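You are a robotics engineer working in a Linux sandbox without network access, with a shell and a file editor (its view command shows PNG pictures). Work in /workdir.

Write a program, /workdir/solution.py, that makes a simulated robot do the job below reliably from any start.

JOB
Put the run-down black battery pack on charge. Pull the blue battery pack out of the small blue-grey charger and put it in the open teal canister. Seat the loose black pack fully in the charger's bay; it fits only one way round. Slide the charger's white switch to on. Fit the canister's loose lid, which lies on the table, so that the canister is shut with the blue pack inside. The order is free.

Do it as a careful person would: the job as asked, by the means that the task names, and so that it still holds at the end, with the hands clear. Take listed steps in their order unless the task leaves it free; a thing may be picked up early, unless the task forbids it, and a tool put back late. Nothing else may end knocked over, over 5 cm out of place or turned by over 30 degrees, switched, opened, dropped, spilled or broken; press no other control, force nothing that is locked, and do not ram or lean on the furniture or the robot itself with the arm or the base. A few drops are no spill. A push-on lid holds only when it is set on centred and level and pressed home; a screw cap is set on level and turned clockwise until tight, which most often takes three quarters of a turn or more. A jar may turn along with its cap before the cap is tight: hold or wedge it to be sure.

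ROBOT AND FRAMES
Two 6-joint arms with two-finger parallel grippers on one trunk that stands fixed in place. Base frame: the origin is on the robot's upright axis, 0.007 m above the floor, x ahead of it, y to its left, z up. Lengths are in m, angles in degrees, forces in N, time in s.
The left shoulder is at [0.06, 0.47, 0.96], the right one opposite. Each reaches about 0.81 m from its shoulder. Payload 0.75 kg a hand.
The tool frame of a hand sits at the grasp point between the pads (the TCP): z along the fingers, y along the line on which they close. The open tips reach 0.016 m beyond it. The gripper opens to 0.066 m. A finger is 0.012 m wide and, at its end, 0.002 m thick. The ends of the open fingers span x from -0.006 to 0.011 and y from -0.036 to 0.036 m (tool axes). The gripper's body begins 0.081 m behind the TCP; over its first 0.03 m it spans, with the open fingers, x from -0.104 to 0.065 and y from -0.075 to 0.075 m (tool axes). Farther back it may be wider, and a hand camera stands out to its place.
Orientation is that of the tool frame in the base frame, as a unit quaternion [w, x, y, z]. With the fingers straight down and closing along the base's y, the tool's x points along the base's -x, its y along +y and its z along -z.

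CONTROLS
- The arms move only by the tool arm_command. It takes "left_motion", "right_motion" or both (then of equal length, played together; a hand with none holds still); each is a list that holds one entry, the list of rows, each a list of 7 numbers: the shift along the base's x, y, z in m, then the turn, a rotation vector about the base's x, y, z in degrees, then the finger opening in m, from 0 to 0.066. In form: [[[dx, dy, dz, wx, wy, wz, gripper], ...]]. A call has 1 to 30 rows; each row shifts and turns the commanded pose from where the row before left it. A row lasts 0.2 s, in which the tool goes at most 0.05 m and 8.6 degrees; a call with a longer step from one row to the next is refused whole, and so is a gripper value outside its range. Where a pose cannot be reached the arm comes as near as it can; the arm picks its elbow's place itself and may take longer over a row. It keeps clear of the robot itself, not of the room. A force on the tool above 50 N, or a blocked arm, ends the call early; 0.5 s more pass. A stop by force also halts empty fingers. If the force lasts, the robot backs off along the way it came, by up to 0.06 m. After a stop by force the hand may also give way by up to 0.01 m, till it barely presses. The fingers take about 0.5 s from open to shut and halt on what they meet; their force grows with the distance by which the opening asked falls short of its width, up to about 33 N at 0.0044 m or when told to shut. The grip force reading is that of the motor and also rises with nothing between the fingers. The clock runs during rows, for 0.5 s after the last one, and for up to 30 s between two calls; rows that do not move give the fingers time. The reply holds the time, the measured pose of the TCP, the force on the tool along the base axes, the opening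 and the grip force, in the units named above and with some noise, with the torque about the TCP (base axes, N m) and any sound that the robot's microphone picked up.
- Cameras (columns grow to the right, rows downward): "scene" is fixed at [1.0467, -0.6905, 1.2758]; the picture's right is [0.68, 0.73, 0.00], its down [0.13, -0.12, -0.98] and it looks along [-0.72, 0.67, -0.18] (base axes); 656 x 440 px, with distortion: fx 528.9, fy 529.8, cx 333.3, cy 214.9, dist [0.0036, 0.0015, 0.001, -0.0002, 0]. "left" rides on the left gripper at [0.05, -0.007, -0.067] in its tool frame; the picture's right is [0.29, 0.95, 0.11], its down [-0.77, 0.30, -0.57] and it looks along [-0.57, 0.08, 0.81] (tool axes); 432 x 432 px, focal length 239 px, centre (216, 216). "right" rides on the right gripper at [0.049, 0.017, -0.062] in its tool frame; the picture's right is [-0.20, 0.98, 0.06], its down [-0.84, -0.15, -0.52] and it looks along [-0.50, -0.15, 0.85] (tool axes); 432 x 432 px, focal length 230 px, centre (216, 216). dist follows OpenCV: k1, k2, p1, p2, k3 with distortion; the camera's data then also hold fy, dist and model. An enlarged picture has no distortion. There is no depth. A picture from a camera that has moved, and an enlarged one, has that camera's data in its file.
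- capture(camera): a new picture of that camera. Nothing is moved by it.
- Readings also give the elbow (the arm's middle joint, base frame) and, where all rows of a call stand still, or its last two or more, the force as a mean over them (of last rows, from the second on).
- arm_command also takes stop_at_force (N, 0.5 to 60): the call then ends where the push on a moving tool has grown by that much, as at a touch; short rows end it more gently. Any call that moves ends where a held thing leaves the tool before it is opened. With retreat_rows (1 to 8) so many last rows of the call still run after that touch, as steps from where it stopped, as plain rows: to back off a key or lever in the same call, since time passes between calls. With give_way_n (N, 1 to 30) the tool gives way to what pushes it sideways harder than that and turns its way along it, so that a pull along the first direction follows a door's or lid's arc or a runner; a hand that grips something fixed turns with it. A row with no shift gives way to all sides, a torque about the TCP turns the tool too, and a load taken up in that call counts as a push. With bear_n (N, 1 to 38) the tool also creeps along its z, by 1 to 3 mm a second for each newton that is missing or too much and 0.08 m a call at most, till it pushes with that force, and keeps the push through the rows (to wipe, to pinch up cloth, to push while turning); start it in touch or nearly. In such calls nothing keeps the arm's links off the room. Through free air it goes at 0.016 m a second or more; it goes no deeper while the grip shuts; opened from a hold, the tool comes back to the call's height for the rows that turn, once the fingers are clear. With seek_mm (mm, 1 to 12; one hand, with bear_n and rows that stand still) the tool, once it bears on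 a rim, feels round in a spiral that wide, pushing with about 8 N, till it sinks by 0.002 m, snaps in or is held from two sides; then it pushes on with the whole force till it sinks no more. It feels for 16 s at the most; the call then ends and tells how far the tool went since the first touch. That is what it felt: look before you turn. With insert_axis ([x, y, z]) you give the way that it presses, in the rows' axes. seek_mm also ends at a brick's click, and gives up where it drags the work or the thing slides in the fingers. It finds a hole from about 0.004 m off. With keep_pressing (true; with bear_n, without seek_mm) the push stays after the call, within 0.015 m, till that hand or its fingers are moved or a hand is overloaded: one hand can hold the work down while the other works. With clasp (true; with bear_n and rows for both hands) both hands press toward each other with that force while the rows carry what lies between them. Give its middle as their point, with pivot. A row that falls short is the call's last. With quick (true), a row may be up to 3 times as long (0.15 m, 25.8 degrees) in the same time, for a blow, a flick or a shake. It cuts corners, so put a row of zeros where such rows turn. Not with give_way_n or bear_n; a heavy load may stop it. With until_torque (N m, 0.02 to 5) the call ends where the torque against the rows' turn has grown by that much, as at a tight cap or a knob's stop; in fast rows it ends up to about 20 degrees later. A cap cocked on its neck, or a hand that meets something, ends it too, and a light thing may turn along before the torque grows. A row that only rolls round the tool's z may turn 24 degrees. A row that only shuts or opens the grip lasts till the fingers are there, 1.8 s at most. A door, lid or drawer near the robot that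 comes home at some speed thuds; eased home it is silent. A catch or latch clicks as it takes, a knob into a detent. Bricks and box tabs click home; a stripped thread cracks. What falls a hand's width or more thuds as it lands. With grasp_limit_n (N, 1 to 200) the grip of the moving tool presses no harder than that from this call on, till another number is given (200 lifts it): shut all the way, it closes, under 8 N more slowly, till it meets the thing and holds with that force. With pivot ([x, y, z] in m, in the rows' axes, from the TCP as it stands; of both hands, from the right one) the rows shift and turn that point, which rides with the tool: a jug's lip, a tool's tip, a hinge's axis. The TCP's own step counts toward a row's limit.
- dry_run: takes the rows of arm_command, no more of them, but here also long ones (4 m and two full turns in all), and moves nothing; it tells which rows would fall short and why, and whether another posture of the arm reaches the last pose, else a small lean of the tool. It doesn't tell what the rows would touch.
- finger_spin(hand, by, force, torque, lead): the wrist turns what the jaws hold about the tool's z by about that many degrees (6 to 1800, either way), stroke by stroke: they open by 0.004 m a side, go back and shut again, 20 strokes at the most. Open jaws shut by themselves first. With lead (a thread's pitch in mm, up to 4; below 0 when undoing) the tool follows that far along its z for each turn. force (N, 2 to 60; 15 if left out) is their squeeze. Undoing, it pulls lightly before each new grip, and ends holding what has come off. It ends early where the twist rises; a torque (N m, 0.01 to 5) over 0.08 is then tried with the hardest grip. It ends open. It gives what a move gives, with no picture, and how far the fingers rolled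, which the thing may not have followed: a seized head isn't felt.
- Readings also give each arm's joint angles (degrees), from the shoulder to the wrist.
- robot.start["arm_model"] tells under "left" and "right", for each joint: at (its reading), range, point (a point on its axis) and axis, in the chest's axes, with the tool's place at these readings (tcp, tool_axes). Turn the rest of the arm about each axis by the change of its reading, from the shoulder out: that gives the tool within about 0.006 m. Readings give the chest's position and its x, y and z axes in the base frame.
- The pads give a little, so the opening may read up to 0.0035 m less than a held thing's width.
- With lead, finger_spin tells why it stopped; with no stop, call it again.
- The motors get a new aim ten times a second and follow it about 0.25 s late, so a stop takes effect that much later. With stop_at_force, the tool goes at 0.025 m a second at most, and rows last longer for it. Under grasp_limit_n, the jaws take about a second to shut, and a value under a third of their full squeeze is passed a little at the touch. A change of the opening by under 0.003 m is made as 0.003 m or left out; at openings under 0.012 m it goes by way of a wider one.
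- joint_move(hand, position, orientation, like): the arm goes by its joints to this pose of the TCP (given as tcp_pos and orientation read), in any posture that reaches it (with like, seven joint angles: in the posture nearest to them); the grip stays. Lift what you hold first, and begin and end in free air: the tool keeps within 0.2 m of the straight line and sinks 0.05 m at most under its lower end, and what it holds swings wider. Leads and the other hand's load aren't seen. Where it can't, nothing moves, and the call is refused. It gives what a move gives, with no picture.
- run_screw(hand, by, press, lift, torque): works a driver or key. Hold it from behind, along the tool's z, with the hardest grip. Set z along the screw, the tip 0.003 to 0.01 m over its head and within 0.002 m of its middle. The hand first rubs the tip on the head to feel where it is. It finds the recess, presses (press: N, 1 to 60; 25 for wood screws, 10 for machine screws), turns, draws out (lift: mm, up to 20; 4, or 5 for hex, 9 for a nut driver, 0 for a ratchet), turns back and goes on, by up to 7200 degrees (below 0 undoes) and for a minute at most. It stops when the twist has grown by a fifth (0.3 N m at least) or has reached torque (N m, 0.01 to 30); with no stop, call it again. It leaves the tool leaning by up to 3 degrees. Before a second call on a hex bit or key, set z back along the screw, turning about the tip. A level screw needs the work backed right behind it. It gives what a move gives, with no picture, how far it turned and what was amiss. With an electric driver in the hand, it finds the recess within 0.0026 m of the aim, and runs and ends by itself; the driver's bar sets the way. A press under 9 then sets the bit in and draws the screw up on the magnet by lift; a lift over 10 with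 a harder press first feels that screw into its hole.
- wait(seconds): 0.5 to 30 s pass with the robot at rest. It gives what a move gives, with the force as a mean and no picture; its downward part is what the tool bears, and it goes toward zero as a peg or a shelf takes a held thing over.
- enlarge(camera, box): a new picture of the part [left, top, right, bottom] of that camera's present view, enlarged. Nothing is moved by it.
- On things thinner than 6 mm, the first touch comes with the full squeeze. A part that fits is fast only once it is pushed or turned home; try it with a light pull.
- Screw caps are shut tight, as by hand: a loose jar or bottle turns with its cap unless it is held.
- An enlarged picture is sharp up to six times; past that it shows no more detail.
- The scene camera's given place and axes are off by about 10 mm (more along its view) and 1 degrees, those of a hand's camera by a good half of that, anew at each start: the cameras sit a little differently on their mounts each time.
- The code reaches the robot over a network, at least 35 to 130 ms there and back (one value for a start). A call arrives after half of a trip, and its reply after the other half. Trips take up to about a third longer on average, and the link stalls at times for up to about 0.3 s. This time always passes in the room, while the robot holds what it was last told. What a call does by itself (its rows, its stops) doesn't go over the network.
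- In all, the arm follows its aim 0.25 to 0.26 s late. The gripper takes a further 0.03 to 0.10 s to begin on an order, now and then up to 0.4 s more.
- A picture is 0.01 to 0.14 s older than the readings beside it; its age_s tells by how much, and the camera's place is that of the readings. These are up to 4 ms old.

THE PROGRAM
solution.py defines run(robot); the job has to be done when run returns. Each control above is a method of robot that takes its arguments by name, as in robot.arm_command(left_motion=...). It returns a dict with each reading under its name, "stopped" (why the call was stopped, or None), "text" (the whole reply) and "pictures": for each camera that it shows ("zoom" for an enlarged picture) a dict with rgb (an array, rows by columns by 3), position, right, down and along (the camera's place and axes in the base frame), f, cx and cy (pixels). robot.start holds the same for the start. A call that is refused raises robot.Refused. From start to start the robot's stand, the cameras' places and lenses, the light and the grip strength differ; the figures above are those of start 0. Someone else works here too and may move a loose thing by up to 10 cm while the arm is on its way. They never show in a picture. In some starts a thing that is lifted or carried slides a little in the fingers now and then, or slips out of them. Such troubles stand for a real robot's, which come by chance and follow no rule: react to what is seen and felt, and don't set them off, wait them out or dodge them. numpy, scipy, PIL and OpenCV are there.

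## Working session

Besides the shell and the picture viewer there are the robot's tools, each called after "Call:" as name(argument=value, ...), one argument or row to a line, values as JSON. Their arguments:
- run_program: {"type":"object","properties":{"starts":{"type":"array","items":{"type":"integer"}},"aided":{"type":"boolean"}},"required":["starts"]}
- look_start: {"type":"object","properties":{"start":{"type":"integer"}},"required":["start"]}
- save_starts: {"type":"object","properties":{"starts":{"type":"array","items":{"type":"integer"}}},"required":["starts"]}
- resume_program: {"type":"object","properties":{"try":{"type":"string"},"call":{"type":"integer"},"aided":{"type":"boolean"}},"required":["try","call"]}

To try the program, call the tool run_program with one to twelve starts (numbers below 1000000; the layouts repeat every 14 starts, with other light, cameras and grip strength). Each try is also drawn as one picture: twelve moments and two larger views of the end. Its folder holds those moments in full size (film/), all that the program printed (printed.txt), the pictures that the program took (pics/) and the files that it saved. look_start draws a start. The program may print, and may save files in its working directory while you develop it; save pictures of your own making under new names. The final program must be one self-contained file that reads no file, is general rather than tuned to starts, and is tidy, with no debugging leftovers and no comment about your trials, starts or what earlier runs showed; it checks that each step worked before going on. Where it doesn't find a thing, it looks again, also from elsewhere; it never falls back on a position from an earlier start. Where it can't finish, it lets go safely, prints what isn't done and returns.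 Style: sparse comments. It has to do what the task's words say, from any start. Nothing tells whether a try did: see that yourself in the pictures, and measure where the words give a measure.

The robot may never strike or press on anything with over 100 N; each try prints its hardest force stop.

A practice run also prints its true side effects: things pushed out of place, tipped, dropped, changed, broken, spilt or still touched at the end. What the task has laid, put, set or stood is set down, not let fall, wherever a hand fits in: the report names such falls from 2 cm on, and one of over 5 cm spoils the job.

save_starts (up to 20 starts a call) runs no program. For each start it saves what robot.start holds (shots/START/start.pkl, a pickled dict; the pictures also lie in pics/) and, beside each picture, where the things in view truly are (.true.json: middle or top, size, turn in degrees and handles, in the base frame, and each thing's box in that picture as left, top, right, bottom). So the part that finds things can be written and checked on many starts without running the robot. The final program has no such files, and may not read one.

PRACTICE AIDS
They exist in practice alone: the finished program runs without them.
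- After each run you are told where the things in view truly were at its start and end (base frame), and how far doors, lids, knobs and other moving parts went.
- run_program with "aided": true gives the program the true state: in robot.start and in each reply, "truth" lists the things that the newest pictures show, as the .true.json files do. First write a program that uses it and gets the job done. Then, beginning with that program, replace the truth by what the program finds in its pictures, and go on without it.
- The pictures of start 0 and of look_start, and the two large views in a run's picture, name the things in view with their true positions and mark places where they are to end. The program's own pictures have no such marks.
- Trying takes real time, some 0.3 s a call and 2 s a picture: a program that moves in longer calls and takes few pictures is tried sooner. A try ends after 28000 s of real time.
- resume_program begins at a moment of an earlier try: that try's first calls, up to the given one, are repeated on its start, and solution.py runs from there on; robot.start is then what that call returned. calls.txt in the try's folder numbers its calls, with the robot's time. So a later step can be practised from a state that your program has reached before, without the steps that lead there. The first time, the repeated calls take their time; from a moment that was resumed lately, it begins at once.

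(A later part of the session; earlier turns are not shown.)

```bash
cd /workdir && cat src/60_job.py
```

```text
# ---------------------------------------------------------------- picking up and putting down

class Handler(Bench):
    def __init__(self, robot):
        super().__init__(robot)
        self.picked_at = {}

    def nearest_arm(self, *names):
        return min(self.arms, key=lambda arm: max(np.linalg.norm(arm.shoulder - self.table[name].p) for name in names))

    def bearing(self, name):
        return heading(self.table[name].p - self.arm.shoulder)

    def side(self):
        """To which side of the arm's plane the hand points; to change that, the wrist has to roll right round."""
        pose = self.arm.pose
        return np.sign(wrap(heading(pose.R[:, 0]) - heading(pose.p - self.arm.shoulder)))

    def hold(self, name, pose):
        """Notes a thing as held; the pads have centred it, and squared it if it is a pack."""
        model, grasp = self.models[name], self.arm.pose.inv() @ pose
        grip = grasp(model.parts[-1].corners().mean(0))
        if isinstance(model, Pack):
            grasp = grasp.turned(swing(grasp.R @ grasp.R[1].round(), Y), grip)
        self.held, self.grasp = name, grasp.shifted(-grip * Y)
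        self.table.known.discard(name)
        self.fallen.discard(name)

    def pick(self, name, *kinds):
        """Picks a thing up. Each kind gives grasps in the thing's frame; a later kind serves where none before does."""
        arm, table = self.arm, self.table

        def plan():
            choices = (self.choose((table[name] @ grasp for grasp in kind()), skip=[name]) for kind in kinds)
            return next(filter(None, choices), None)

        target = self.approach(name, plan)
        width = np.ptp(table[name](self.models[name].parts[-1].corners()) @ target.R[:, 1])
        arm.move(target.shifted(0.012 * Z), opening=min(width + 0.021, OPEN))
        arm.settle(target)
        arm.grip(0)
        if not -0.006 < arm.opening - width < 0.003:
            self.fallen.add(name)
            raise Trouble(f"the fingers missed the {name}")
        if not table.perched[name]:
            self.picked_at[name] = target
        self.hold(name, table[name])
        arm.lift(0.015)
        self.look()

    def leave(self, lost=False):
        """Notes that the load is no longer held."""
        name, pose, self.held = self.held, self.arm.pose @ self.grasp, None
        self.table.put(name, pose)
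        self.way_round[name] = pose.yaw
        if lost:
            self.table.known.remove(name)
            self.fallen.add(name)

    def let_go(self):
        self.arm.grip(min(self.arm.opening + 0.011, OPEN))
        self.arm.lift(0.04)
        self.arm.grip(OPEN)

    def spot(self, grasps):
        """A hand pose that stands the load before the charger, such that one of the grasps can take it again."""
        arm, charger, most, choice = self.arm, self.table["charger"], 0, None
        hand = self.grasp.inv()
        hand = hand.shifted(-min(hand(hand_points(OPEN))[:, 2].min(), 0) * Z)
        ahead = self.bearing("charger") - heading(hand.R[:, 2])
        for aside, x, y in itertools.product((20, 35, 50, -20, 70, -50, 90, -90, 120, -120, 150, -150, 180),
                                             (-0.11, -0.14, -0.17, -0.2), (-0.02, 0.01, -0.05, 0.04, -0.09)):
            place = Pose(charger([x, y, 0]), about(Z, ahead + aside * arm.outward))
            here = self.choose([(place @ hand).shifted(0.01 * Z)])
            if here and here.room > most + 0.002:
                again = self.choose([place @ grasp for grasp in grasps], skip=[self.held]) if grasps else here
                room = min(here.room, again.room) if again else 0
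                if room > most + 0.002:
                    most, choice = room, place @ hand
                if room > 0.014:
                    break
        return choice

    def set_down(self, grasps=()):
        arm = self.arm
        before = self.picked_at.get(self.held)
        target = self.approach(None, lambda: (self.spot(grasps) or before) if grasps else (before or self.spot(())), 0.04)
        arm.move(target.shifted(0.01 * Z))
        arm.touch_down(target.p[2])
        self.leave()
        self.let_go()

    def any_grasps(self, name):
        tips = max(self.models[name].size[2] - 0.016, 0.008) * Z
        azimuths = sorted(range(0, 360, 90), key=lambda a: abs(wrap(self.table[name].yaw + a - self.bearing(name))))
        return [by_tips(tips, attitude(azimuth, lean)) for lean in (25, 35, 12, 45, 0, -15, -30, 55) for azimuth in azimuths]

    def righting_grasps(self, name):
        """Grasps halfway between a pack's upper face and the side that has to come up."""
        pack = self.models[name]
        sides = (X, -X) if pack.top[2] or name == "blue pack" else (pack.top,)
        attitudes = [attitude(heading(-way * side), way * lean) for lean in (40, 35, 45) for side in sides for way in (1, -1)]
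        return [by_tips(pack.middle + 0.002 * R[:, 2], R) for R in attitudes]

    def fetch(self, name, grasps):
        """Gets a pack into the fingers by one of the grasps, setting it down and taking it anew as often as needed."""
        def toppled():
            top = self.models[name].top
            return top[0] != 0 if name == "blue pack" else top[2] < 1

        def wanted():
            return self.righting_grasps(name) if toppled() else grasps()

        for _ in range(8):
            if self.held:
                hand = self.grasp.inv()
                if any(hand.near(grasp, 0.009, 14) and hand(TIP * Z)[2] > grasp(TIP * Z)[2] - 0.006 for grasp in wanted()):
                    if not toppled():
                        return
                    self.models[name], frame = self.models[name].tipped(-unit(hand.R[:, 2] * [1, 1, 0]).round())
                    self.grasp = self.grasp @ frame
                self.set_down(wanted())
            if name not in self.table.known:
                self.find(name)
            self.pick(name, wanted, lambda: self.any_grasps(name))
        raise Trouble(f"cannot get a good hold of the {name}")

    def press(self, forces):
        """Bears down harder and harder till something snaps in."""
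        arm, q = self.arm, self.arm.q
        with contextlib.suppress(Trouble):
            for force in forces:
                if not arm.snapped:
                    arm.bear(force, q)
            arm.bear(4)

    def press_home(self, top):
        """Presses the load into its seat through the grip and, if that does not hold, with the fingertips on its top."""
        arm, name = self.arm, self.held
        self.press((14, 22, 28, 34))
        pose, self.held = arm.pose @ self.grasp, None
        self.table.put(name, pose, perched=True)
        self.way_round[name] = pose.yaw
        self.fallen.add(name)
        on_top = by_toes(pose(top * Z), arm.pose.R)
        self.persist(lambda attempt: self.let_go())
        if not arm.snapped:
            arm.grip(0.03)
            arm.settle(on_top.shifted(0.008 * Z))
            arm.touch_down(on_top.p[2])
            self.press((14, 24, 32, 40))
            self.persist(lambda attempt: arm.lift(0.04))
            arm.grip(OPEN)
        if not arm.snapped:
            raise Trouble(f"the {name} does not snap in")
        self.table.known.remove(name)

    def persist(self, step):
        for attempt in range(8):
            try:
                if attempt:
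                    self.recover()
                return step(attempt)
            except Trouble:
                if attempt == 7:
                    raise

    def recover(self):
        """After a mishap: finds out whether the load is still there, and backs off upward."""
        arm = self.arm
        if self.held:
            arm.grip(0)
            if arm.opening < 0.012:
                self.leave(lost=True)
        else:
            arm.grip(min(arm.opening + 0.006, OPEN))
        for _ in range(4):
            arm.lift(0.03)
            if self.room(arm.pose, OPEN) > 0.003:
                break
        if not self.held:
            arm.grip(OPEN)


# ---------------------------------------------------------------- the job

class Job(Handler):
    presses, charger_place = 0, None

    def over_collar(self, lean):
        """Fingers astride the pack in the bay, their tips on the charger behind it."""
        charger = self.table["charger"]
        toe = [0.047, 0, max(DECK, COLLAR - 0.0115 / np.tan(np.radians(lean + 17.8)))]
        return charger @ by_toes(np.array(toe), attitude(0, lean))

    def pull_blue(self, attempt):
        """The fingertips hold the light charger down while the fingers lever the pack out."""
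        if self.held or "blue pack" in self.fallen:
            return
        self.use(self.nearest_arm("charger"))
        arm, force = self.arm, min(24 + 4 * attempt, 32)

        def plan():
            return self.over_collar(next((a + 8 for a in range(23, 47) if arm.reaches(self.over_collar(a))), 54))

        target = self.approach("charger", plan)
        arm.move(target.shifted(0.014 * Z), opening=0.06)
        arm.settle(target.shifted(0.007 * Z), 0.002)
        arm.grip(0)
        width = arm.opening
        if not -0.009 < width - PACK_SIZE[1] < -0.002:
            raise Trouble("the fingers missed the blue pack")
        if "pop" not in arm.heard:
            arm.grip(width + 0.0035)
            arm.touch_down(target.p[2])
            arm.bear(force)
            arm.grip(0)
            if arm.opening > width + 0.002:
                raise Trouble("a finger is caught on the charger")
        in_hand = arm.pose.inv() @ self.table["charger"] @ Pose(BAY)
        for _ in range(4):
            if "pop" not in arm.heard:
                pose = arm.pose
                arm.move(pose.turned(about(pose.R[:, 1], -2.5), pose([0, 0, TIP]) + 0.05 * Z), press=force - 4)
        arm.move(arm.pose.shifted(0.002 * Z), 0.0005, press=0)
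        if "pop" not in arm.heard:
            raise Trouble("the blue pack does not come out")
        self.hold("blue pack", arm.pose @ in_hand)
        self.models["charger"] = charger_model(switch_box())
        arm.lift(0.03)
        self.look()

    def across(self):
        """Grasps across the pack near one end, which leave the hand narrow enough for the canister."""
        _, length, height = self.models["blue pack"].size
        least = angle(self.way_in(1)[-1].R[:, 2], -Z) - 6
        return [by_tips(np.array([0, (length / 2 - 0.01) * way, height - 0.009]), attitude(90 * way, lean))
                for lean in (least, least + 8, least + 16) for way in (1, -1)]

    def way_in(self, side):
        """Poses that lead the fingers down the middle of the canister, as upright and as deep as the hand goes."""
        canister, azimuth, way = self.table["canister"], self.bearing("canister") + 14 * side, []

        def pose(height, lean):
            inside = np.clip((CAN_HEIGHT - height) / np.cos(np.radians(lean)), 0, 0.065)
            tips = canister.p + about(Z, azimuth) @ [0.004 + inside * np.sin(np.radians(lean)), 0, height]
            return by_tips(tips, attitude(azimuth, lean))

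        for height in np.arange(CAN_HEIGHT + 0.06, 0.03, -0.005):
            best = next(filter(self.arm.reaches, (pose(height, lean) for lean in range(14, 56))), None)
            if best is None or CANISTER.gap(canister.inv()(best(HAND_BODY))) < 0.002:
                break
            way.append(best)
        if len(way) < 17:
            raise Trouble("the canister is out of reach")
        return way

    def blue_is_inside(self):
        """Looks into the canister for a patch that is bluer than its white floor."""
        self.approach("canister", lambda: self.way_in(self.side())[0], 0)
        if not self.view.pose.near(self.arm.camera, 0.02, 10):
            self.look()
        view, canister, wall = self.view, self.table["canister"], CANISTER.parts[0]
        floor, mouth = (view.outline(canister(wall.ring(CAN_RADIUS - 0.004, z))) for z in (CAN_FLOOR, CAN_HEIGHT))
        red, _, blue = view.rgb[(floor & mouth) > view.hidden].T + 8.0
        return len(red) > 50 and np.mean(blue / red > 1.2 * np.median(blue / red)) > 0.025

    def stow_blue(self, attempt):
        arm, table = self.arm, self.table
        over_mouth = np.linalg.norm((table["blue pack"].p - table["canister"].p)[:2]) < CAN_RADIUS + 0.04
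        if not self.held and "blue pack" not in table.known and over_mouth and self.blue_is_inside():
            return
        self.fetch("blue pack", self.across)
        side = self.side()
        self.approach("canister", lambda: self.way_in(side)[0], 0)
        way = self.way_in(side)
        postures = [arm.posture(pose) for pose in way]
        arm.follow(postures[1:-6:2])
        arm.settle(way[-6])
        arm.follow(postures[-5:], press=0)
        arm.grip(arm.opening + 0.005)
        self.leave(lost=True)
        arm.grip(0.02)
        arm.follow(postures[:-6:-1] + postures[-6::-2], press=0)
        arm.grip(OPEN)
        if not self.blue_is_inside():
            raise Trouble("the blue pack is not in the canister")

    def by_ends(self):
        """Grasps by the pack's ends, leaning so that the arm reaches the bay with them."""
        def grasp(lean):
            return by_tips(np.array([0.005, 0, 0.014]), attitude(0, lean))

        over_bay = self.table["charger"] @ Pose(BAY + 0.03 * Z)
        least = next((lean for lean in range(30, 50, 2) if self.arm.reaches(over_bay @ grasp(lean - 4))), 50)
        return [grasp(least + more) for more in (0, -4, 8)]

    def pack_in_bay(self):
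        """Looks at the charger, which may have slid, and gives the held pack's pose from the middle of the bay."""
        self.table.put("charger", self.table["charger"])
        self.look("charger")
        return (self.table["charger"] @ Pose(BAY)).inv() @ self.arm.pose @ self.grasp

    def seat_black(self, attempt):
        """One corner goes in first and is slid into the bay's corner, which guides the rest."""
        arm, table = self.arm, self.table
        if self.presses == 3:
            self.presses += 1
            self.way_round["black pack"] += 180  # it does not fit this way round
        self.fetch("black pack", self.by_ends)

        def seated():
            return table["charger"] @ Pose(BAY) @ self.grasp.inv()

        arm.move(self.approach("charger", seated, 0.035).shifted(0.014 * Z))
        self.look("charger")
        charger = table["charger"]
        toward = np.array([-1, np.sign(charger.inv()(arm.shoulder)[1]), 0])
        corner, slide = toward * PACK_SIZE / 2, 0.003
        tilted = seated().turned(turn(charger.R @ np.radians([-5 * toward[1], -7, 0])), charger(BAY + corner))
        arm.settle(tilted.shifted(0.008 * Z - 0.002 * charger.R @ toward))
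        arm.touch_down(tilted.p[2] + 0.002)
        floor = arm.pose.p[2]
        arm.bear(6)
        for press in (5, 2, 0):
            place = arm.pose.p + charger.R @ (toward * slide)
            arm.move(Pose([*place[:2], min(place[2], floor)], tilted.R), 0.0015, press=press)
            gap = (corner - self.pack_in_bay()(corner)) * toward
            if gap.max() < 0.0005:
                break
            slide = np.clip(gap + 0.002, 0, 0.005)
        arm.move(arm.pose.turned(seated().R @ arm.pose.R.T, (arm.pose @ self.grasp)(corner)), 0.0015, press=6)
        if self.pack_in_bay().p[2] > 0.003 + 0.0005 * attempt and not arm.snapped:
            raise Trouble("the black pack has caught on the bay's rim")
        self.presses += 1
        self.press_home(PACK_SIZE[2])
        self.models["charger"] = charger_model(pack_box(BAY), switch_box())

    def put_back(self, attempt):
        """Takes the charger by the seated pack and slides it back, if it has crept from its place."""
        arm, table = self.arm, self.table
        self.find("charger")
        shift = (self.charger_place - table["charger"].p) * [1, 1, 0]
        if np.linalg.norm(shift) < 0.028 or attempt > 2:
            return

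        def plan():
            poses = (table["charger"] @ by_tips(BAY + [0.005, 0, 0.014], attitude(0, lean)) for lean in range(34, 58, 4))
            return next((pose for pose in poses if arm.reaches(pose.shifted(shift + 0.02 * Z))), None)

        target = self.approach("charger", plan)
        arm.settle(target)
        arm.grip(PACK_SIZE[1] - 0.007)
        arm.move(target.shifted(shift), 0.003, press=3)
        self.let_go()
        table.put("charger", table["charger"].shifted(shift))

    def switch_slid(self):
        """How far the switch stands from its off end."""
        self.find("charger")
        charger, tight = self.table["charger"], [0.0007] * 3 + [0.5] * 3
        return max(np.arange(0, SWITCH_TRAVEL + 0.001, 0.002),
                   key=lambda slid: fit(self.view, Model(switch_box(slid)), charger, tight, capture=2).score)

    def switch_on(self, attempt):
        """One finger goes behind the switch and one against the charger's side, so that the charger stays put."""
        arm, table = self.arm, self.table

        def squeezes():
            for skew, lean in itertools.product((0, 6, 12, 18), range(30, 47, 4)):
                tips = np.array([SWITCH_OFF[0] + 0.001 - 0.0004 * skew * arm.outward, -0.0275, DECK])
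                yield table["charger"] @ by_tips(tips, attitude(-skew * arm.outward, lean, 20))

        target = self.approach("charger", lambda: self.choose(squeezes(), skip=["charger"]))
        arm.move(target.shifted(0.02 * Z), opening=0.058)
        arm.settle(target)
        arm.heard = ""
        with contextlib.suppress(Trouble):
            arm.move(target.shifted(table["charger"].R @ [0, -SWITCH_TRAVEL / 2, 0]), 0.002, opening=0.037, press=0)
        for opening in (0.0335, 0.03):
            if "click" not in arm.heard:
                arm.grip(opening)
        self.let_go()
        self.models["charger"] = charger_model(pack_box(BAY), switch_box(SWITCH_TRAVEL))
        if self.switch_slid() < SWITCH_TRAVEL - 0.003:
            raise Trouble("the switch is not on")

    def by_knob(self):
        """Grasps by the lid's knob, leaning so that the arm reaches over the canister with them."""
        arm, over_mouth = self.arm, self.table["canister"]((CAN_HEIGHT + KNOB + 0.01) * Z)
        for lean in range(30, 61, 3):
            if arm.reaches(by_tips(over_mouth, attitude(self.bearing("canister") + 15, lean - 5))):
                for aside, side in itertools.product((12, 8, 18, 25, 33, 42), (1, -1)):
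                    R = attitude(self.bearing("lid") - self.table["lid"].yaw + aside * side * arm.outward, lean)
                    yield by_tips(KNOB * Z + 0.008 * R[:, 2], R)

    def shut_canister(self, attempt):
        if not self.held:
            if "lid" not in self.table.known:
                self.find("lid")
            self.use(self.nearest_arm("lid", "canister"))
            self.pick("lid", self.by_knob)
        arm, table, side = self.arm, self.table, self.side()
        seat = (CAN_HEIGHT - 0.012) * Z

        def shut():
            pose = Pose(table["canister"](seat)) @ self.grasp.inv()
            pose = pose.turned(about(Z, self.bearing("canister") + 15 * side - heading(pose.R[:, 0])), table["canister"].p)
            if not arm.reaches(pose.shifted(0.022 * Z)):
                self.set_down()
                raise Trouble("the lid has turned too far in the fingers")
            return pose

        rim, pose = table["canister"](CANISTER.parts[0].ring(CAN_RADIUS, CAN_HEIGHT)), shut()
        lookouts = [pose.shifted(about(Z, self.bearing("canister") + way) @ [-away, 0, 0.025 + away / 2])
                    for away in (0.06, 0.08, 0.11) for way in range(0, 360, 20)]
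        self.travel(max(filter(arm.reaches, lookouts), key=lambda spot: min(self.shown(rim, spot), 0.45), default=lookouts[0]))
        self.find("canister")
        self.travel(arm.raised(shut(), 0.04))
        self.look()
        arm.settle(shut().shifted(0.021 * Z), 0.0012)
        height = shut().p[2]
        for force in (6, 10, 10, 14, 14):
            arm.touch_down(height)
            arm.bear(force)
            self.look()
            lid = table["canister"].inv() @ arm.pose @ self.grasp
            if arm.snapped or (lid.p[2] < seat[2] + 0.004 + 0.001 * attempt and lid.tilt < 6):
                break
            if lid.tilt > 4:  # its low side is over the rim and draws the canister in under it
                arm.move(arm.pose.shifted(0.002 * Z - 0.005 * unit(table["canister"].R @ lid.R[:, 2] * [1, 1, 0])), 0.002, press=0)
        else:
            raise Trouble("the lid has caught on the rim")
        self.press_home(DOME)
        self.models["canister"] = Model(Round([(LID_RADIUS, 0), (LID_RADIUS, CAN_HEIGHT + 0.03)]))

    def work(self):
        steps = [("pull the blue pack out", self.pull_blue), ("put it in the canister", self.stow_blue),
                 ("seat the black pack", self.seat_black), ("put the charger back", self.put_back),
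                 ("switch it on", self.switch_on), ("shut the canister", self.shut_canister)]
        try:
            self.survey()
            self.charger_place = self.table["charger"].p
            while steps:
                self.arm.heard = ""
                self.persist(steps[0][1])
                steps.pop(0)
        except Trouble as trouble:
            print(f"Stopped: {trouble}. Not done: {', '.join(words for words, _ in steps)}.")
            with contextlib.suppress(Trouble):
                self.recover()
                if self.held:
                    self.set_down()
        with contextlib.suppress(Trouble):
            self.persist(lambda attempt: self.park())


def run(robot):
    Job(robot).work()
```

```bash
cd /workdir && cat dev.py x_flip.py
```

```text
# ---- development hooks
import pickle as _pk, time as _time
np.set_printoptions(precision=4, suppress=True, linewidth=200)
_LOG = []; _CAL = []; _ST = {'truth': {}, 't': 0}
_OUT = []
def dbg(*a): _OUT.append(' '.join(map(str, (f"[{_ST['t']:.0f}|{_ST.get('n',0)}]", *a))))
def true(name): return _ST['truth'].get(name)
def tshow(*names):
    for n in names:
        t = true(n)
        if t: dbg('  TRUE', n, t['centre'], t.get('yaw'), t.get('tilt'), t.get('now', ''))
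class _R:
    def __init__(s, r): s.r = r; s.start = r.start; s.Refused = r.Refused; s.note(r.start)
    def note(s, x):
        for t in x.get('truth') or []: _ST['truth'][t['name']] = t
        _ST['t'] = x.get('t', _ST['t']); _ST['x'] = x
    def __getattr__(s, k):
        def f(**kw):
            x = getattr(s.r, k)(**kw); _ST['n'] = _ST.get('n', 0) + 1; s.note(x)
            if k not in ('capture', 'enlarge'):
                extra = [l for l in x['text'].split('\n') if not l.startswith(('left_', 'right_', 'chest', 't:', 'stops so far')) and 'joints allow' not in l]
                if extra: dbg('  !!', ' | '.join(extra)[:260])
            else:
                _ST['pic'] = list(x['pictures'].values())[0]
                if 'heard' in x['text']: dbg('  !! capture', x['text'][:200])
            return x
        return f
_look = Arm.look
def _look2(s):
    v = _look(s); v.id = len(_LOG)
    _LOG.append(dict(pic=_ST['pic'], side=s.side, q=s.q, read=(s.read.p, s.read.R), tool=(s.pose.p, s.pose.R), cam=(v.pose.p, v.pose.R), opening=s.opening, truth=list(_ST['truth'].values()), t=_ST['t'], n=_ST['n'], fits=[]))
    return v
Arm.look = _look2
_NM = {'charger': 'battery charger', 'canister': 'canister', 'lid': 'lid', 'blue': 'blue battery pack', 'black': 'black battery pack', 'blue pack': 'blue battery pack', 'black pack': 'black battery pack', 'switch': 'charger switch'}
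def mm(v): return (np.asarray(v) * 1e3).round(1)
_note = Bench.note
def _note2(s, name, pose):
    c = s.arm.camera.inv() @ pose; _LOG[-1]['fits'].append((name, c.p, c.R, pose.score, getattr(pose.model, 'size', None)))
    s.table.surprise = -1; ok = _note(s, name, pose); t = true(_NM[name]); m = s.models[name]
    _ST['line'] += f" {name[:5]} {pose.score:.2f}/{s.table.surprise:.0f}" + ('' if ok else ' REJECTED') + (str(mm(s.table[name].p - [*t['centre'][:2], t['foot_top_z'][0]]).round().astype(int)) if t and ok and 'centre' in t else '')
    if s.table.perched.get(name): _ST['line'] += f' PERCH t{pose.tilt:.0f}'
    if isinstance(m, Pack) and m.top[2] < 1: _ST['line'] += f" LIE h{m.size[2] * 1e3:.0f} top{m.top.astype(int)} truetilt {t and t.get('tilt')}"
    return ok
Bench.note = _note2
for _n in ('blue_is_inside', 'switch_slid'):
    def _w(s, _f=getattr(Job, _n), _n=_n):
        r = _f(s); dbg('  check', _n, r); return r
    setattr(Job, _n, _w)
_pib = Job.pack_in_bay
def _pib2(s):
    r = _pib(s); dbg('  in_bay centre', mm(r([0, 0, .015]) + BAY - [0, 0, .019]), 'tilt', round(r.tilt), 'yaw', round(r.yaw, 1), rel('black', 'charger')); return r
Job.pack_in_bay = _pib2
_blook = Bench.look
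def _blook2(s, *w):
    _ST['line'] = ''; r = _blook(s, *w); dbg(f'  look#{len(_LOG) - 1}', ','.join(n[:5] for n in w), ':', _ST['line']); return r
Bench.look = _blook2
_reg = Bench.regard_load
def _reg2(s):
    g = s.grasp; _reg(s); h = s.grasp; P = s.arm.pose @ h; c = s.arm.camera.inv() @ P
    _LOG[-1]['fits'].append((s.held, c.p, c.R, getattr(h, 'score', 0), getattr(s.models[s.held], 'size', None)))
    _ST['line'] += ' HELD ' + ('lost' if h is g else f"{h.score:.2f} d{mm(h.p - g.p)} r{np.degrees(rotvec(h.R @ g.R.T)).round(1)} tilt {P.tilt:.0f}/{(true(_NM[s.held]) or {}).get('tilt')}")
Bench.regard_load = _reg2
def rel(a, b):
    a, b = true(_NM[a]), true(_NM[b])
    if not a or not b: return ''
    return f"{mm(about(Z, -b['yaw'] - 90) @ np.subtract(a['centre'], b['centre'])).round().astype(int)} {'now ' + str(a['now']) if 'now' in a else 'yaw %.0f' % wrap(a['yaw'] - b['yaw'])} tilt {a.get('tilt')}/{b.get('tilt')} @{mm(b['centre']).astype(int)}"
_PAIR = dict(put_back=('black', 'charger'), pull_blue=('blue', 'charger'), stow_blue=('blue', 'canister'), seat_black=('black', 'charger'), switch_on=('switch', 'charger'), shut_canister=('lid', 'canister'))
def _trace(cls, name):
    f = getattr(cls, name)
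    def g(s, *a, **k):
        _ST['mv'] = ''
        try: return f(s, *a, **k)
        finally:
            x = f"{_ST['mv']}" if isinstance(a[0], Pose) else mm(s.pose.p[2] - a[0]) if name == 'touch_down' else round(a[0], 4)
            dbg(' ', name, x, f"o{s.opening * 1e3:.1f} z{s.pose.p[2] * 1e3:.1f} L{angle(s.pose.R[:, 2], -Z):.0f} F{s.force[2]:.0f}", rel(*_ST['pair']) if 'pair' in _ST else '')
    setattr(cls, name, g)
for _n in ('settle', 'touch_down', 'bear', 'lift', 'grip'): _trace(Arm, _n)
_mv = Arm.move
def _mv2(s, t, *a, **k):
    _mv(s, t, *a, **k); _ST['mv'] = _ST.get('mv', '') + str(mm(s.pose.p - t.p).round().astype(int))
Arm.move = _mv2
_FOL = []; _fo = Arm.follow
def _fo2(s, path, opening=None, press=None):
    e = dict(side=s.side, q0=s.q, aim0=s.aim, path=np.array(path), press=press, held=s.opening < 0.05, n=_ST.get('n'))
    _fo(s, path, opening, press); T, J, pts = s.chain(s.q); _FOL.append(dict(e, q=s.q, aim=s.aim, way=s.way, J=J, pts=pts, T=(T.p, T.R)))
    if press and np.any(path[-1] != e['q0']): dbg('  pressmove', press, mm(s.pose.p - s.chain(path[-1])[0].p), f"o{s.opening * 1e3:.1f} L{angle(s.pose.R[:, 2], -Z):.1f} F{s.force.round()}", rel(*_ST['pair']))
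Arm.follow = _fo2
def _step(name):
    f = getattr(Job, name)
    def g(s, *a):
        _ST['pair'] = _PAIR[name]; dbg('STEP', name)
        try: return f(s, *a)
        except Trouble as e: dbg('TROUBLE', e); raise
    g.__name__ = name; setattr(Job, name, g)
if 'Job' in globals():
    for _n in _PAIR: _step(_n)
_run = run
def run(robot):
    t0 = _time.process_time()
    try: _run(_R(robot))
    except Trouble as e: dbg('ENDED', e)
    except Exception as e:
        import traceback; dbg('CRASH', repr(e), [(f.name, f.lineno) for f in traceback.extract_tb(e.__traceback__)][-5:])
    finally:
        _pk.dump(_LOG, open('log.pkl', 'wb')); _pk.dump(_FOL, open('fol.pkl', 'wb')); dbg('cpu', round(_time.process_time() - t0, 1), 'pics', len(_LOG)); open('dbg.txt', 'w').write('\n'.join(_OUT) + '\n')


_seat0 = Job.seat_black
def _seat1(s, attempt):
    if not attempt: s.way_round['black pack'] = s.table['charger'].yaw + 180; s.table.put('black pack', s.table['black pack'] @ Pose(R=about(Z, 180)))
    return _seat0(s, attempt)
Job.seat_black = _seat1
```

```bash
cd /workdir && for d in runs/035_*; do echo "== $d"; awk '/STEP shut_canister/{f=1} f' $d/dbg.txt | tr -s ' ' | cut -c1-170 | tail -12; done
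```

```text
== runs/035_start15
[218|122] bear 6 o19.3 z1061.7 L44 F10 [-2 1 80] yaw 13 tilt 7/0 @[469 -43 960]
[218|123] look#26 : HELD 0.88 d[ 0.8 4.1 -1.1] r[-4.5 0.3 -4.2] tilt 6/7
[223|127] !! heard: snap
[224|128] touch_down -3.5 o19.4 z1055.4 L44 F11 [ 0 0 75] yaw 13 tilt 1/0 @[470 -42 960]
[226|129] bear 10 o19.4 z1055.4 L44 F8 [ 0 0 75] yaw 13 tilt 0/0 @[470 -42 960]
[226|130] look#27 : HELD 0.90 d[ 0.4 -4. -0.9] r[ 4.2 -0.6 4. ] tilt 1/0
[227|131] bear 4 o19.4 z1055.5 L44 F5 [ 0 0 75] yaw 13 tilt 0/0 @[470 -43 960]
[228|132] grip 0.0304 o30.4 z1055.3 L44 F-1 [ 0 0 75] yaw 13 tilt 0/0 @[470 -43 960]
[229|133] bear 0 o30.4 z1055.1 L44 F-0 [ 0 0 75] yaw 13 tilt 0/0 @[470 -43 960]
[232|134] lift 0.04 o30.4 z1090.7 L44 F-8 [ 0 0 75] yaw 13 tilt 0/0 @[470 -43 960]
[233|135] grip 0.066 o66.1 z1093.2 L44 F-9 [ 0 0 75] yaw 13 tilt 0/0 @[470 -43 960]
[245|137] cpu 12.9 pics 28
== runs/035_start20
[257|145] look#32 : HELD 0.89 d[ 1. -3.3 1.3] r[3.6 2.2 3.3] tilt 5/6
[260|147] settle [1 1 2][ 0 0 -1] o19.6 z1082.8 L40 F6 [ 0 1 95] yaw 58 tilt 0/0 @[456 -94 964]
[263|149] !! heard: snap
[263|149] touch_down 0.6 o19.6 z1063.1 L41 F12 [ 0 1 75] yaw 58 tilt 0/0 @[457 -94 965]
[265|150] bear 6 o19.6 z1063.1 L41 F10 [ 0 0 75] yaw 58 tilt 0/0 @[457 -94 965]
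[265|151] look#33 : HELD 0.89 d[-0.8 -0.2 -0.4] r[ 0.3 -0.7 0.1] tilt 0/0
[266|152] bear 4 o19.6 z1063.0 L41 F5 [ 0 0 75] yaw 58 tilt 0/0 @[457 -94 965]
[267|153] grip 0.0306 o30.4 z1063.1 L41 F3 [ 0 0 76] yaw 58 tilt 0/0 @[457 -94 964]
[268|154] bear 0 o30.4 z1062.8 L41 F-1 [ 0 0 76] yaw 58 tilt 0/0 @[457 -94 964]
[271|155] lift 0.04 o30.4 z1103.1 L41 F-8 [ 0 0 76] yaw 58 tilt 0/0 @[457 -94 964]
[272|156] grip 0.066 o65.5 z1103.0 L41 F-8 [ 0 0 76] yaw 58 tilt 0/0 @[457 -94 964]
[285|158] cpu 19.0 pics 34
== runs/035_start23
[235|133] settle [-2 -1 3][0 0 3][0 0 2][ 0 0 -1] o19.8 z1091.1 L37 F-5 [ 2 0 96] yaw 63 tilt 2/0 @[456 -43 973]
[237|134] touch_down 6.3 o19.6 z1077.2 L38 F6 [ 1 0 83] yaw 63 tilt 2/0 @[456 -43 973]
[238|135] bear 6 o19.6 z1072.7 L37 F2 [ 0 -1 78] yaw 63 tilt 2/0 @[456 -43 973]
[238|136] look#26 : HELD 0.88 d[ 0.8 -1.5 0.3] r[1.7 1.6 1.3] tilt 3/2
[240|137] !! heard: snap
[240|137] bear 14 o19.6 z1069.8 L37 F15 [ 0 -1 76] yaw 62 tilt 1/0 @[455 -43 973]
[241|138] bear 4 o19.6 z1069.4 L37 F2 [ 0 0 76] yaw 62 tilt 1/0 @[455 -43 973]
[242|139] grip 0.0306 o30.7 z1069.4 L37 F5 [ 0 0 76] yaw 62 tilt 0/0 @[455 -43 973]
[243|140] bear 0 o30.7 z1069.3 L37 F-0 [ 0 0 76] yaw 62 tilt 0/0 @[455 -43 973]
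[246|141] lift 0.04 o30.7 z1109.4 L37 F-10 [ 0 0 76] yaw 62 tilt 0/0 @[455 -43 973]
[248|142] grip 0.066 o65.7 z1109.3 L37 F-0 [ 0 0 76] yaw 62 tilt 0/0 @[455 -43 973]
[260|144] cpu 18.2 pics 27
== runs/035_start24
[233|130] look#29 : HELD 0.90 d[0.3 0. 0.2] r[-0.2 -0.1 -0.1] tilt 0/1
[234|131] settle [ 0 0 -1] o20.0 z1092.7 L33 F9 [ 0 -1 95] yaw -6 tilt 1/0 @[414 0 974]
[238|133] !! heard: snap
[239|134] touch_down -0.6 o20.0 z1072.5 L34 F17 [ 1 0 75] yaw -6 tilt 1/0 @[414 -3 974]
[240|135] bear 6 o20.0 z1072.5 L34 F-4 [ 0 0 75] yaw -6 tilt 1/0 @[414 -3 974]
[240|136] look#30 : HELD 0.93 d[-0.6 -0.2 -0.2] r[ 0.2 -0.4 0.1] tilt 0/1
[241|137] bear 4 o20.0 z1072.5 L34 F-7 [ 0 0 75] yaw -6 tilt 1/0 @[414 -3 974]
[243|138] grip 0.031 o31.0 z1072.1 L34 F-7 [ 0 0 75] yaw -6 tilt 0/0 @[414 -3 974]
[244|139] bear 0 o31.0 z1072.0 L34 F-4 [ 0 0 75] yaw -6 tilt 0/0 @[414 -3 974]
[247|140] lift 0.04 o31.0 z1112.8 L34 F-14 [ 0 0 75] yaw -6 tilt 0/0 @[414 -3 974]
[248|141] grip 0.066 o66.0 z1112.8 L34 F-11 [ 0 0 75] yaw -6 tilt 0/0 @[414 -3 974]
[260|143] cpu 19.5 pics 31
== runs/035_start25
[284|165] bear 6 o20.1 z1057.5 L51 F-4 [ 0 0 76] yaw 14 tilt 0/0 @[497 -94 964]
[284|166] look#39 : HELD 0.85 d[ 0.1 -0.2 -0.1] r[0.2 0.1 0.2] tilt 1/0
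[285|167] !! heard: snap
[285|167] bear 14 o20.1 z1056.4 L50 F9 [ 0 0 75] yaw 15 tilt 0/0 @[497 -94 964]
[286|168] !! heard: pop
[286|168] bear 4 o20.1 z1056.9 L50 F0 [-1 0 75] yaw 14 tilt 0/0 @[497 -95 964]
[288|169] !! heard: snap
[288|169] grip 0.0311 o31.2 z1057.0 L50 F1 [-1 0 75] yaw 14 tilt 0/0 @[497 -95 964]
[289|170] bear 0 o31.2 z1059.8 L51 F-5 [-1 0 75] yaw 14 tilt 0/0 @[497 -95 964]
[292|171] lift 0.04 o31.2 z1100.8 L50 F-8 [-1 0 75] yaw 14 tilt 0/0 @[497 -95 964]
[293|172] grip 0.066 o66.1 z1101.9 L51 F-1 [-1 0 75] yaw 14 tilt 0/0 @[497 -95 964]
[297|173] cpu 19.2 pics 40
== runs/035_start28
[237|127] settle [-2 0 0][ 1 -1 -3][-1 1 5][ 0 -1 1] o20.2 z1080.3 L29 F-6 [-2 -2 97] yaw -18 tilt 1/0 @[473 337 960]
[241|129] touch_down 0.1 o20.2 z1058.6 L30 F14 [ 0 -1 76] yaw -17 tilt 2/1 @[473 336 961]
[242|130] bear 6 o20.2 z1058.5 L30 F11 [ 0 -1 76] yaw -17 tilt 2/0 @[473 337 961]
[242|131] look#29 : HELD 0.90 d[-0.1 -1.2 -1.4] r[ 1.4 -0.9 0.8] tilt 1/2
[244|132] !! heard: snap
[244|132] bear 14 o20.2 z1057.4 L30 F17 [ 0 0 76] yaw -17 tilt 1/0 @[473 337 960]
[245|133] bear 4 o20.2 z1057.3 L30 F10 [ 0 0 76] yaw -17 tilt 1/0 @[473 337 960]
[247|134] grip 0.0312 o31.0 z1057.3 L30 F-2 [ 0 0 76] yaw -17 tilt 0/0 @[473 337 960]
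[248|135] bear 0 o31.0 z1057.3 L30 F-5 [ 0 0 76] yaw -17 tilt 0/0 @[473 337 960]
[251|136] lift 0.04 o31.0 z1098.8 L30 F-9 [ 0 0 76] yaw -17 tilt 0/0 @[473 337 960]
[253|137] grip 0.066 o65.9 z1099.0 L30 F-1 [ 0 0 76] yaw -17 tilt 0/0 @[473 337 960]
[269|140] cpu 15.5 pics 30
```

```bash
cd /workdir && d=$(ls -d runs/035_*25*); awk '/STEP seat_black/{f=1} /STEP put_back/{f=0} f' $d/dbg.txt | tr -s ' ' | cut -c1-190
```

```text
[109|52] STEP seat_black
[126|56] look#13 black : black 0.96/3[ 0 -5 0]
[130|58] settle [0 1 0] o66.1 z922.2 L30 F7 [-171 -59 -4] yaw 0 tilt 0/0 @[ 617 -269 915]
[131|59] grip 0 o44.8 z921.6 L30 F5 [-171 -60 -4] yaw 0 tilt 0/0 @[ 617 -269 915]
[133|60] lift 0.015 o44.8 z941.2 L31 F-11 [-170 -61 16] yaw -1 tilt 1/0 @[ 617 -269 915]
[133|61] look#14 : HELD 0.90 d[-0.1 0.2 0.1] r[-0.3 0.5 0.1] tilt 1/1
[139|63] look#15 charg : HELD 0.90 d[0.4 0.1 0.3] r[-0.2 0.9 0.1] tilt 1/1 charg 0.98/1[-1 -7 -1]
[140|65] look#16 charg : HELD 0.88 d[ 0.1 -0.2 0.4] r[-0.1 0.8 -0.1] tilt 0/2 charg 0.97/1[-1 -7 -1]
[145|69] settle [ 0 2 -5][-1 1 -4][-1 -1 -2][ 0 -2 0] o44.8 z966.6 L35 F-2 [19 -2 42] yaw 1 tilt 7/0 @[ 617 -269 915]
[148|71] touch_down 0.5 o44.8 z960.9 L36 F10 [20 -3 37] yaw 1 tilt 8/0 @[ 617 -269 915]
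[149|72] bear 6 o44.8 z961.0 L36 F0 [20 -2 37] yaw 1 tilt 8/0 @[ 617 -269 915]
[150|73] pressmove 5 [-0.8 -0.8 0.2] o44.8 L35.3 F[18. 10. 3.] [17 -6 37] yaw 0 tilt 7/0 @[ 617 -269 915]
[150|74] look#17 charg : HELD 0.87 d[0.8 0. 1.7] r[ 0.5 2.8 -0.1] tilt 11/7 charg 0.97/0[-1 -6 -1]
[150|74] in_bay centre [18.1 -5.9 34.9] tilt 11 yaw 0.9 [17 -6 37] yaw 0 tilt 7/0 @[ 617 -269 915]
[152|75] pressmove 2 [ 0.3 -1.8 0.3] o44.8 L35.3 F[20. 9. 1.] [14 -8 37] yaw 0 tilt 7/0 @[ 617 -269 915]
[152|76] look#18 charg : HELD 0.84 d[ 1.2 -0.4 -0.3] r[0.7 2.6 0.4] tilt 14/7 charg 0.92/0[-1 -6 -1]
[152|76] in_bay centre [15.7 -7.4 35.7] tilt 14 yaw 0.9 [14 -8 37] yaw 0 tilt 7/0 @[ 617 -269 915]
[158|77] pressmove 6 [-0.1 -0.9 2.6] o44.8 L22.9 F[-21. -7. 2.] [18 -7 35] yaw 0 tilt 7/0 @[ 617 -269 915]
[158|78] look#19 charg : HELD 0.90 d[ 0.3 -0.1 -0. ] r[ 0.3 -0.1 0.4] tilt 0/7 charg 0.91/0[-1 -6 -1]
[158|78] in_bay centre [20. -6.8 33.9] tilt 1 yaw 0.2 [18 -7 35] yaw 0 tilt 7/0 @[ 617 -269 915]
[158|78] TROUBLE the black pack has caught on the bay's rim
[159|79] grip 0 o44.8 z960.2 L23 F1 [18 -7 35] yaw 0 tilt 7/0 @[ 617 -269 915]
[160|80] bear 0 o44.8 z960.3 L23 F3 [19 -7 35] yaw 0 tilt 7/0 @[ 617 -269 915]
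[163|81] lift 0.03 o44.8 z985.3 L23 F-8 [19 -9 60] yaw 0 tilt 7/0 @[ 617 -269 915]
[163|81] STEP seat_black
[163|82] look#20 charg : HELD 0.88 d[-0.2 -0.2 -0.1] r[ 0.1 -0.4 -0.1] tilt 0/7 charg 0.94/1[-1 -6 -1]
[164|84] look#21 charg : HELD 0.89 d[-0.4 0. 0.4] r[ 0.3 -0.8 -0.1] tilt 1/7 charg 0.93/0[-1 -6 -1]
[166|85] settle [0 0 1] o44.8 z967.9 L31 F1 [18 0 44] yaw -1 tilt 4/0 @[ 617 -269 915]
[171|89] touch_down -5.4 o44.8 z955.6 L31 F10 [20 -1 32] yaw -1 tilt 4/0 @[ 617 -269 915]
[172|90] bear 6 o44.8 z955.6 L31 F4 [20 -1 32] yaw 0 tilt 3/0 @[ 617 -269 915]
[174|91] pressmove 5 [-0.4 0.5 0.1] o44.8 L30.9 F[24. 11. 3.] [19 -1 32] yaw 1 tilt 3/0 @[ 614 -271 915]
[174|92] look#22 charg : HELD 0.86 d[-0. -0.1 -0.5] r[0.1 0.1 0.3] tilt 9/3 charg 0.97/0[-1 -6 -1]
[174|92] in_bay centre [20.8 -0.4 30.3] tilt 9 yaw 0.6 [19 -1 32] yaw 1 tilt 3/0 @[ 614 -271 915]
[176|93] pressmove 2 [1.7 0.7 0.5] o44.8 L30.9 F[23. 11. 0.] [19 -1 32] yaw 0 tilt 3/0 @[ 610 -273 915]
[176|94] look#23 charg : HELD 0.90 d[-0.2 -0. 0.2] r[0. 0.6 0. ] tilt 9/3 charg 0.97/0[-1 -6 -1]
[176|94] in_bay centre [20.9 -0.4 30.4] tilt 9 yaw 0.3 [19 -1 32] yaw 0 tilt 3/0 @[ 610 -273 915]
[178|96] look#24 charg : HELD 0.85 d[ 0.1 0. -0.1] r[ 0.1 -0.4 0.1] tilt 9/4 charg 0.97/0[-1 -6 -1]
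[178|96] in_bay centre [21. -0.4 31.2] tilt 9 yaw 1.0 [19 -1 33] yaw 1 tilt 4/0 @[ 607 -275 915]
[181|97] pressmove 6 [1.9 0. 6.6] o44.8 L24.2 F[-22. -9. 4.] [25 0 36] yaw 0 tilt 6/0 @[ 606 -275 915]
[181|98] look#25 charg : HELD 0.93 d[-0.4 -0.1 -0.4] r[-0. -1.8 -0.1] tilt 1/6 charg 0.97/0[ 0 -6 -1]
[181|98] in_bay centre [25. 1.4 34.4] tilt 1 yaw -0.4 [25 0 36] yaw 0 tilt 6/0 @[ 606 -275 915]
[181|98] TROUBLE the black pack has caught on the bay's rim
[183|99] grip 0 o44.8 z960.6 L24 F6 [25 2 36] yaw 0 tilt 6/0 @[ 606 -275 915]
[184|100] bear 0 o44.8 z960.8 L24 F-2 [25 0 36] yaw 0 tilt 6/0 @[ 606 -275 915]
[187|101] lift 0.03 o44.8 z995.2 L24 F-8 [25 0 70] yaw -1 tilt 6/0 @[ 606 -275 915]
[187|101] STEP seat_black
[187|102] look#26 charg : HELD 0.93 d[-0.5 0.1 -0.4] r[ 0.1 -1.2 0. ] tilt 2/6 charg 0.98/1[ 0 -6 -2]
[189|104] look#27 charg : HELD 0.91 d[-0.4 0. 0.3] r[ 0. 0.1 -0. ] tilt 0/4 charg 0.97/0[ 0 -6 -1]
[192|107] settle [ 1 -1 2][ 1 -1 3][0 0 1] o44.8 z967.6 L34 F1 [20 1 44] yaw 0 tilt 5/0 @[ 606 -275 915]
[196|110] touch_down -5.0 o44.8 z955.5 L34 F8 [19 -1 32] yaw 0 tilt 5/0 @[ 607 -275 915]
[197|111] bear 6 o44.8 z955.5 L34 F7 [19 -1 32] yaw 0 tilt 5/0 @[ 607 -275 915]
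[198|112] pressmove 5 [0.6 1.3 0.1] o44.8 L33.8 F[21. 9. 3.] [19 -1 32] yaw 1 tilt 5/0 @[ 604 -276 915]
[198|113] look#28 charg : HELD 0.86 d[-0.4 0.1 -1.1] r[-0.3 -2.7 -0.2] tilt 7/5 charg 0.97/0[ 0 -6 -2]
[198|113] in_bay centre [19.6 -0.4 31.1] tilt 7 yaw 0.8 [19 -1 32] yaw 1 tilt 5/0 @[ 604 -276 915]
[200|114] pressmove 2 [1.1 1.1 0.4] o44.8 L33.8 F[21. 11. 0.] [18 0 32] yaw 0 tilt 5/0 @[ 602 -278 915]
[200|115] look#29 charg : HELD 0.83 d[-0.2 0.2 0.2] r[-0.3 -0.3 0.1] tilt 6/5 charg 0.97/0[-1 -6 -2]
[200|115] in_bay centre [19.7 -0.4 31.1] tilt 6 yaw 0.7 [18 0 32] yaw 0 tilt 5/0 @[ 602 -278 915]
[203|117] look#30 charg : HELD 0.86 d[ 0.1 -0.4 0.1] r[-0.1 0.8 0.5] tilt 7/5 charg 0.97/0[ 0 -6 -2]
[203|117] in_bay centre [19.9 -0.4 31.1] tilt 7 yaw 0.8 [19 -1 32] yaw 1 tilt 5/0 @[ 599 -279 915]
[206|118] pressmove 6 [ 0.8 -0.3 1.5] o44.8 L28.9 F[-20. -9. 5.] [21 0 31] yaw 0 tilt 2/0 @[ 600 -279 915]
[206|119] look#31 charg : HELD 0.87 d[-0.7 -0.7 1.9] r[-0.8 0.3 -0.1] tilt 1/2 charg 0.97/0[ 0 -6 -2]
[206|119] in_bay centre [21.5 1.8 27.8] tilt 1 yaw -0.3 [21 0 31] yaw 0 tilt 2/0 @[ 600 -279 915]
[207|120] bear 14 o44.8 z954.9 L29 F15 [21 0 31] yaw 0 tilt 2/0 @[ 600 -279 915]
[208|121] bear 22 o44.8 z954.8 L29 F15 [21 0 31] yaw 0 tilt 2/0 @[ 600 -279 915]
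[210|122] bear 28 o44.8 z955.0 L29 F14 [20 -1 31] yaw 0 tilt 2/0 @[ 600 -279 915]
[211|123] bear 34 o44.8 z954.9 L29 F27 [20 -1 31] yaw 0 tilt 2/0 @[ 600 -279 915]
[213|124] bear 4 o44.8 z955.4 L29 F-3 [20 0 31] yaw 0 tilt 2/0 @[ 600 -279 915]
[215|125] grip 0.0558 o55.9 z955.1 L28 F-2 [20 0 31] yaw 0 tilt 0/0 @[ 600 -279 915]
[216|126] bear 0 o55.9 z955.1 L28 F-4 [20 0 31] yaw 0 tilt 0/0 @[ 600 -279 915]
[220|127] lift 0.04 o55.9 z996.4 L29 F-9 [20 0 31] yaw 0 tilt 0/0 @[ 600 -279 915]
[221|128] grip 0.066 o66.1 z997.1 L29 F-6 [20 0 31] yaw 0 tilt 0/0 @[ 600 -279 915]
[222|129] grip 0.03 o30.0 z998.6 L29 F-1 [20 0 31] yaw 0 tilt 0/0 @[ 600 -279 915]
[223|130] settle [0 1 0] o30.0 z980.3 L29 F5 [20 0 31] yaw 0 tilt 0/0 @[ 600 -279 915]
[226|132] touch_down 1.2 o30.0 z973.6 L30 F11 [21 0 31] yaw 0 tilt 1/0 @[ 601 -279 915]
[228|133] bear 14 o30.0 z973.7 L30 F15 [20 0 31] yaw 0 tilt 0/0 @[ 602 -279 915]
[229|134] bear 24 o30.0 z973.4 L30 F20 [20 0 31] yaw 0 tilt 0/0 @[ 602 -279 915]
[230|135] bear 32 o30.0 z973.1 L30 F27 [19 -1 30] yaw 0 tilt 1/0 @[ 602 -279 915]
[232|136] !! heard: snap
[232|136] bear 40 o29.6 z972.7 L30 F30 [19 -1 30] yaw 0 tilt 0/0 @[ 602 -279 915]
[234|137] bear 4 o30.0 z973.4 L30 F9 [19 -1 30] yaw 0 tilt 0/0 @[ 602 -279 915]
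[235|138] bear 0 o29.6 z973.6 L30 F2 [20 0 30] yaw 0 tilt 0/0 @[ 602 -279 915]
[238|139] lift 0.04 o30.0 z1014.2 L30 F-9 [20 0 30] yaw 0 tilt 0/0 @[ 602 -279 915]
[239|140] grip 0.066 o66.1 z1016.6 L31 F1 [20 0 30] yaw 0 tilt 0/0 @[ 602 -279 915]
```

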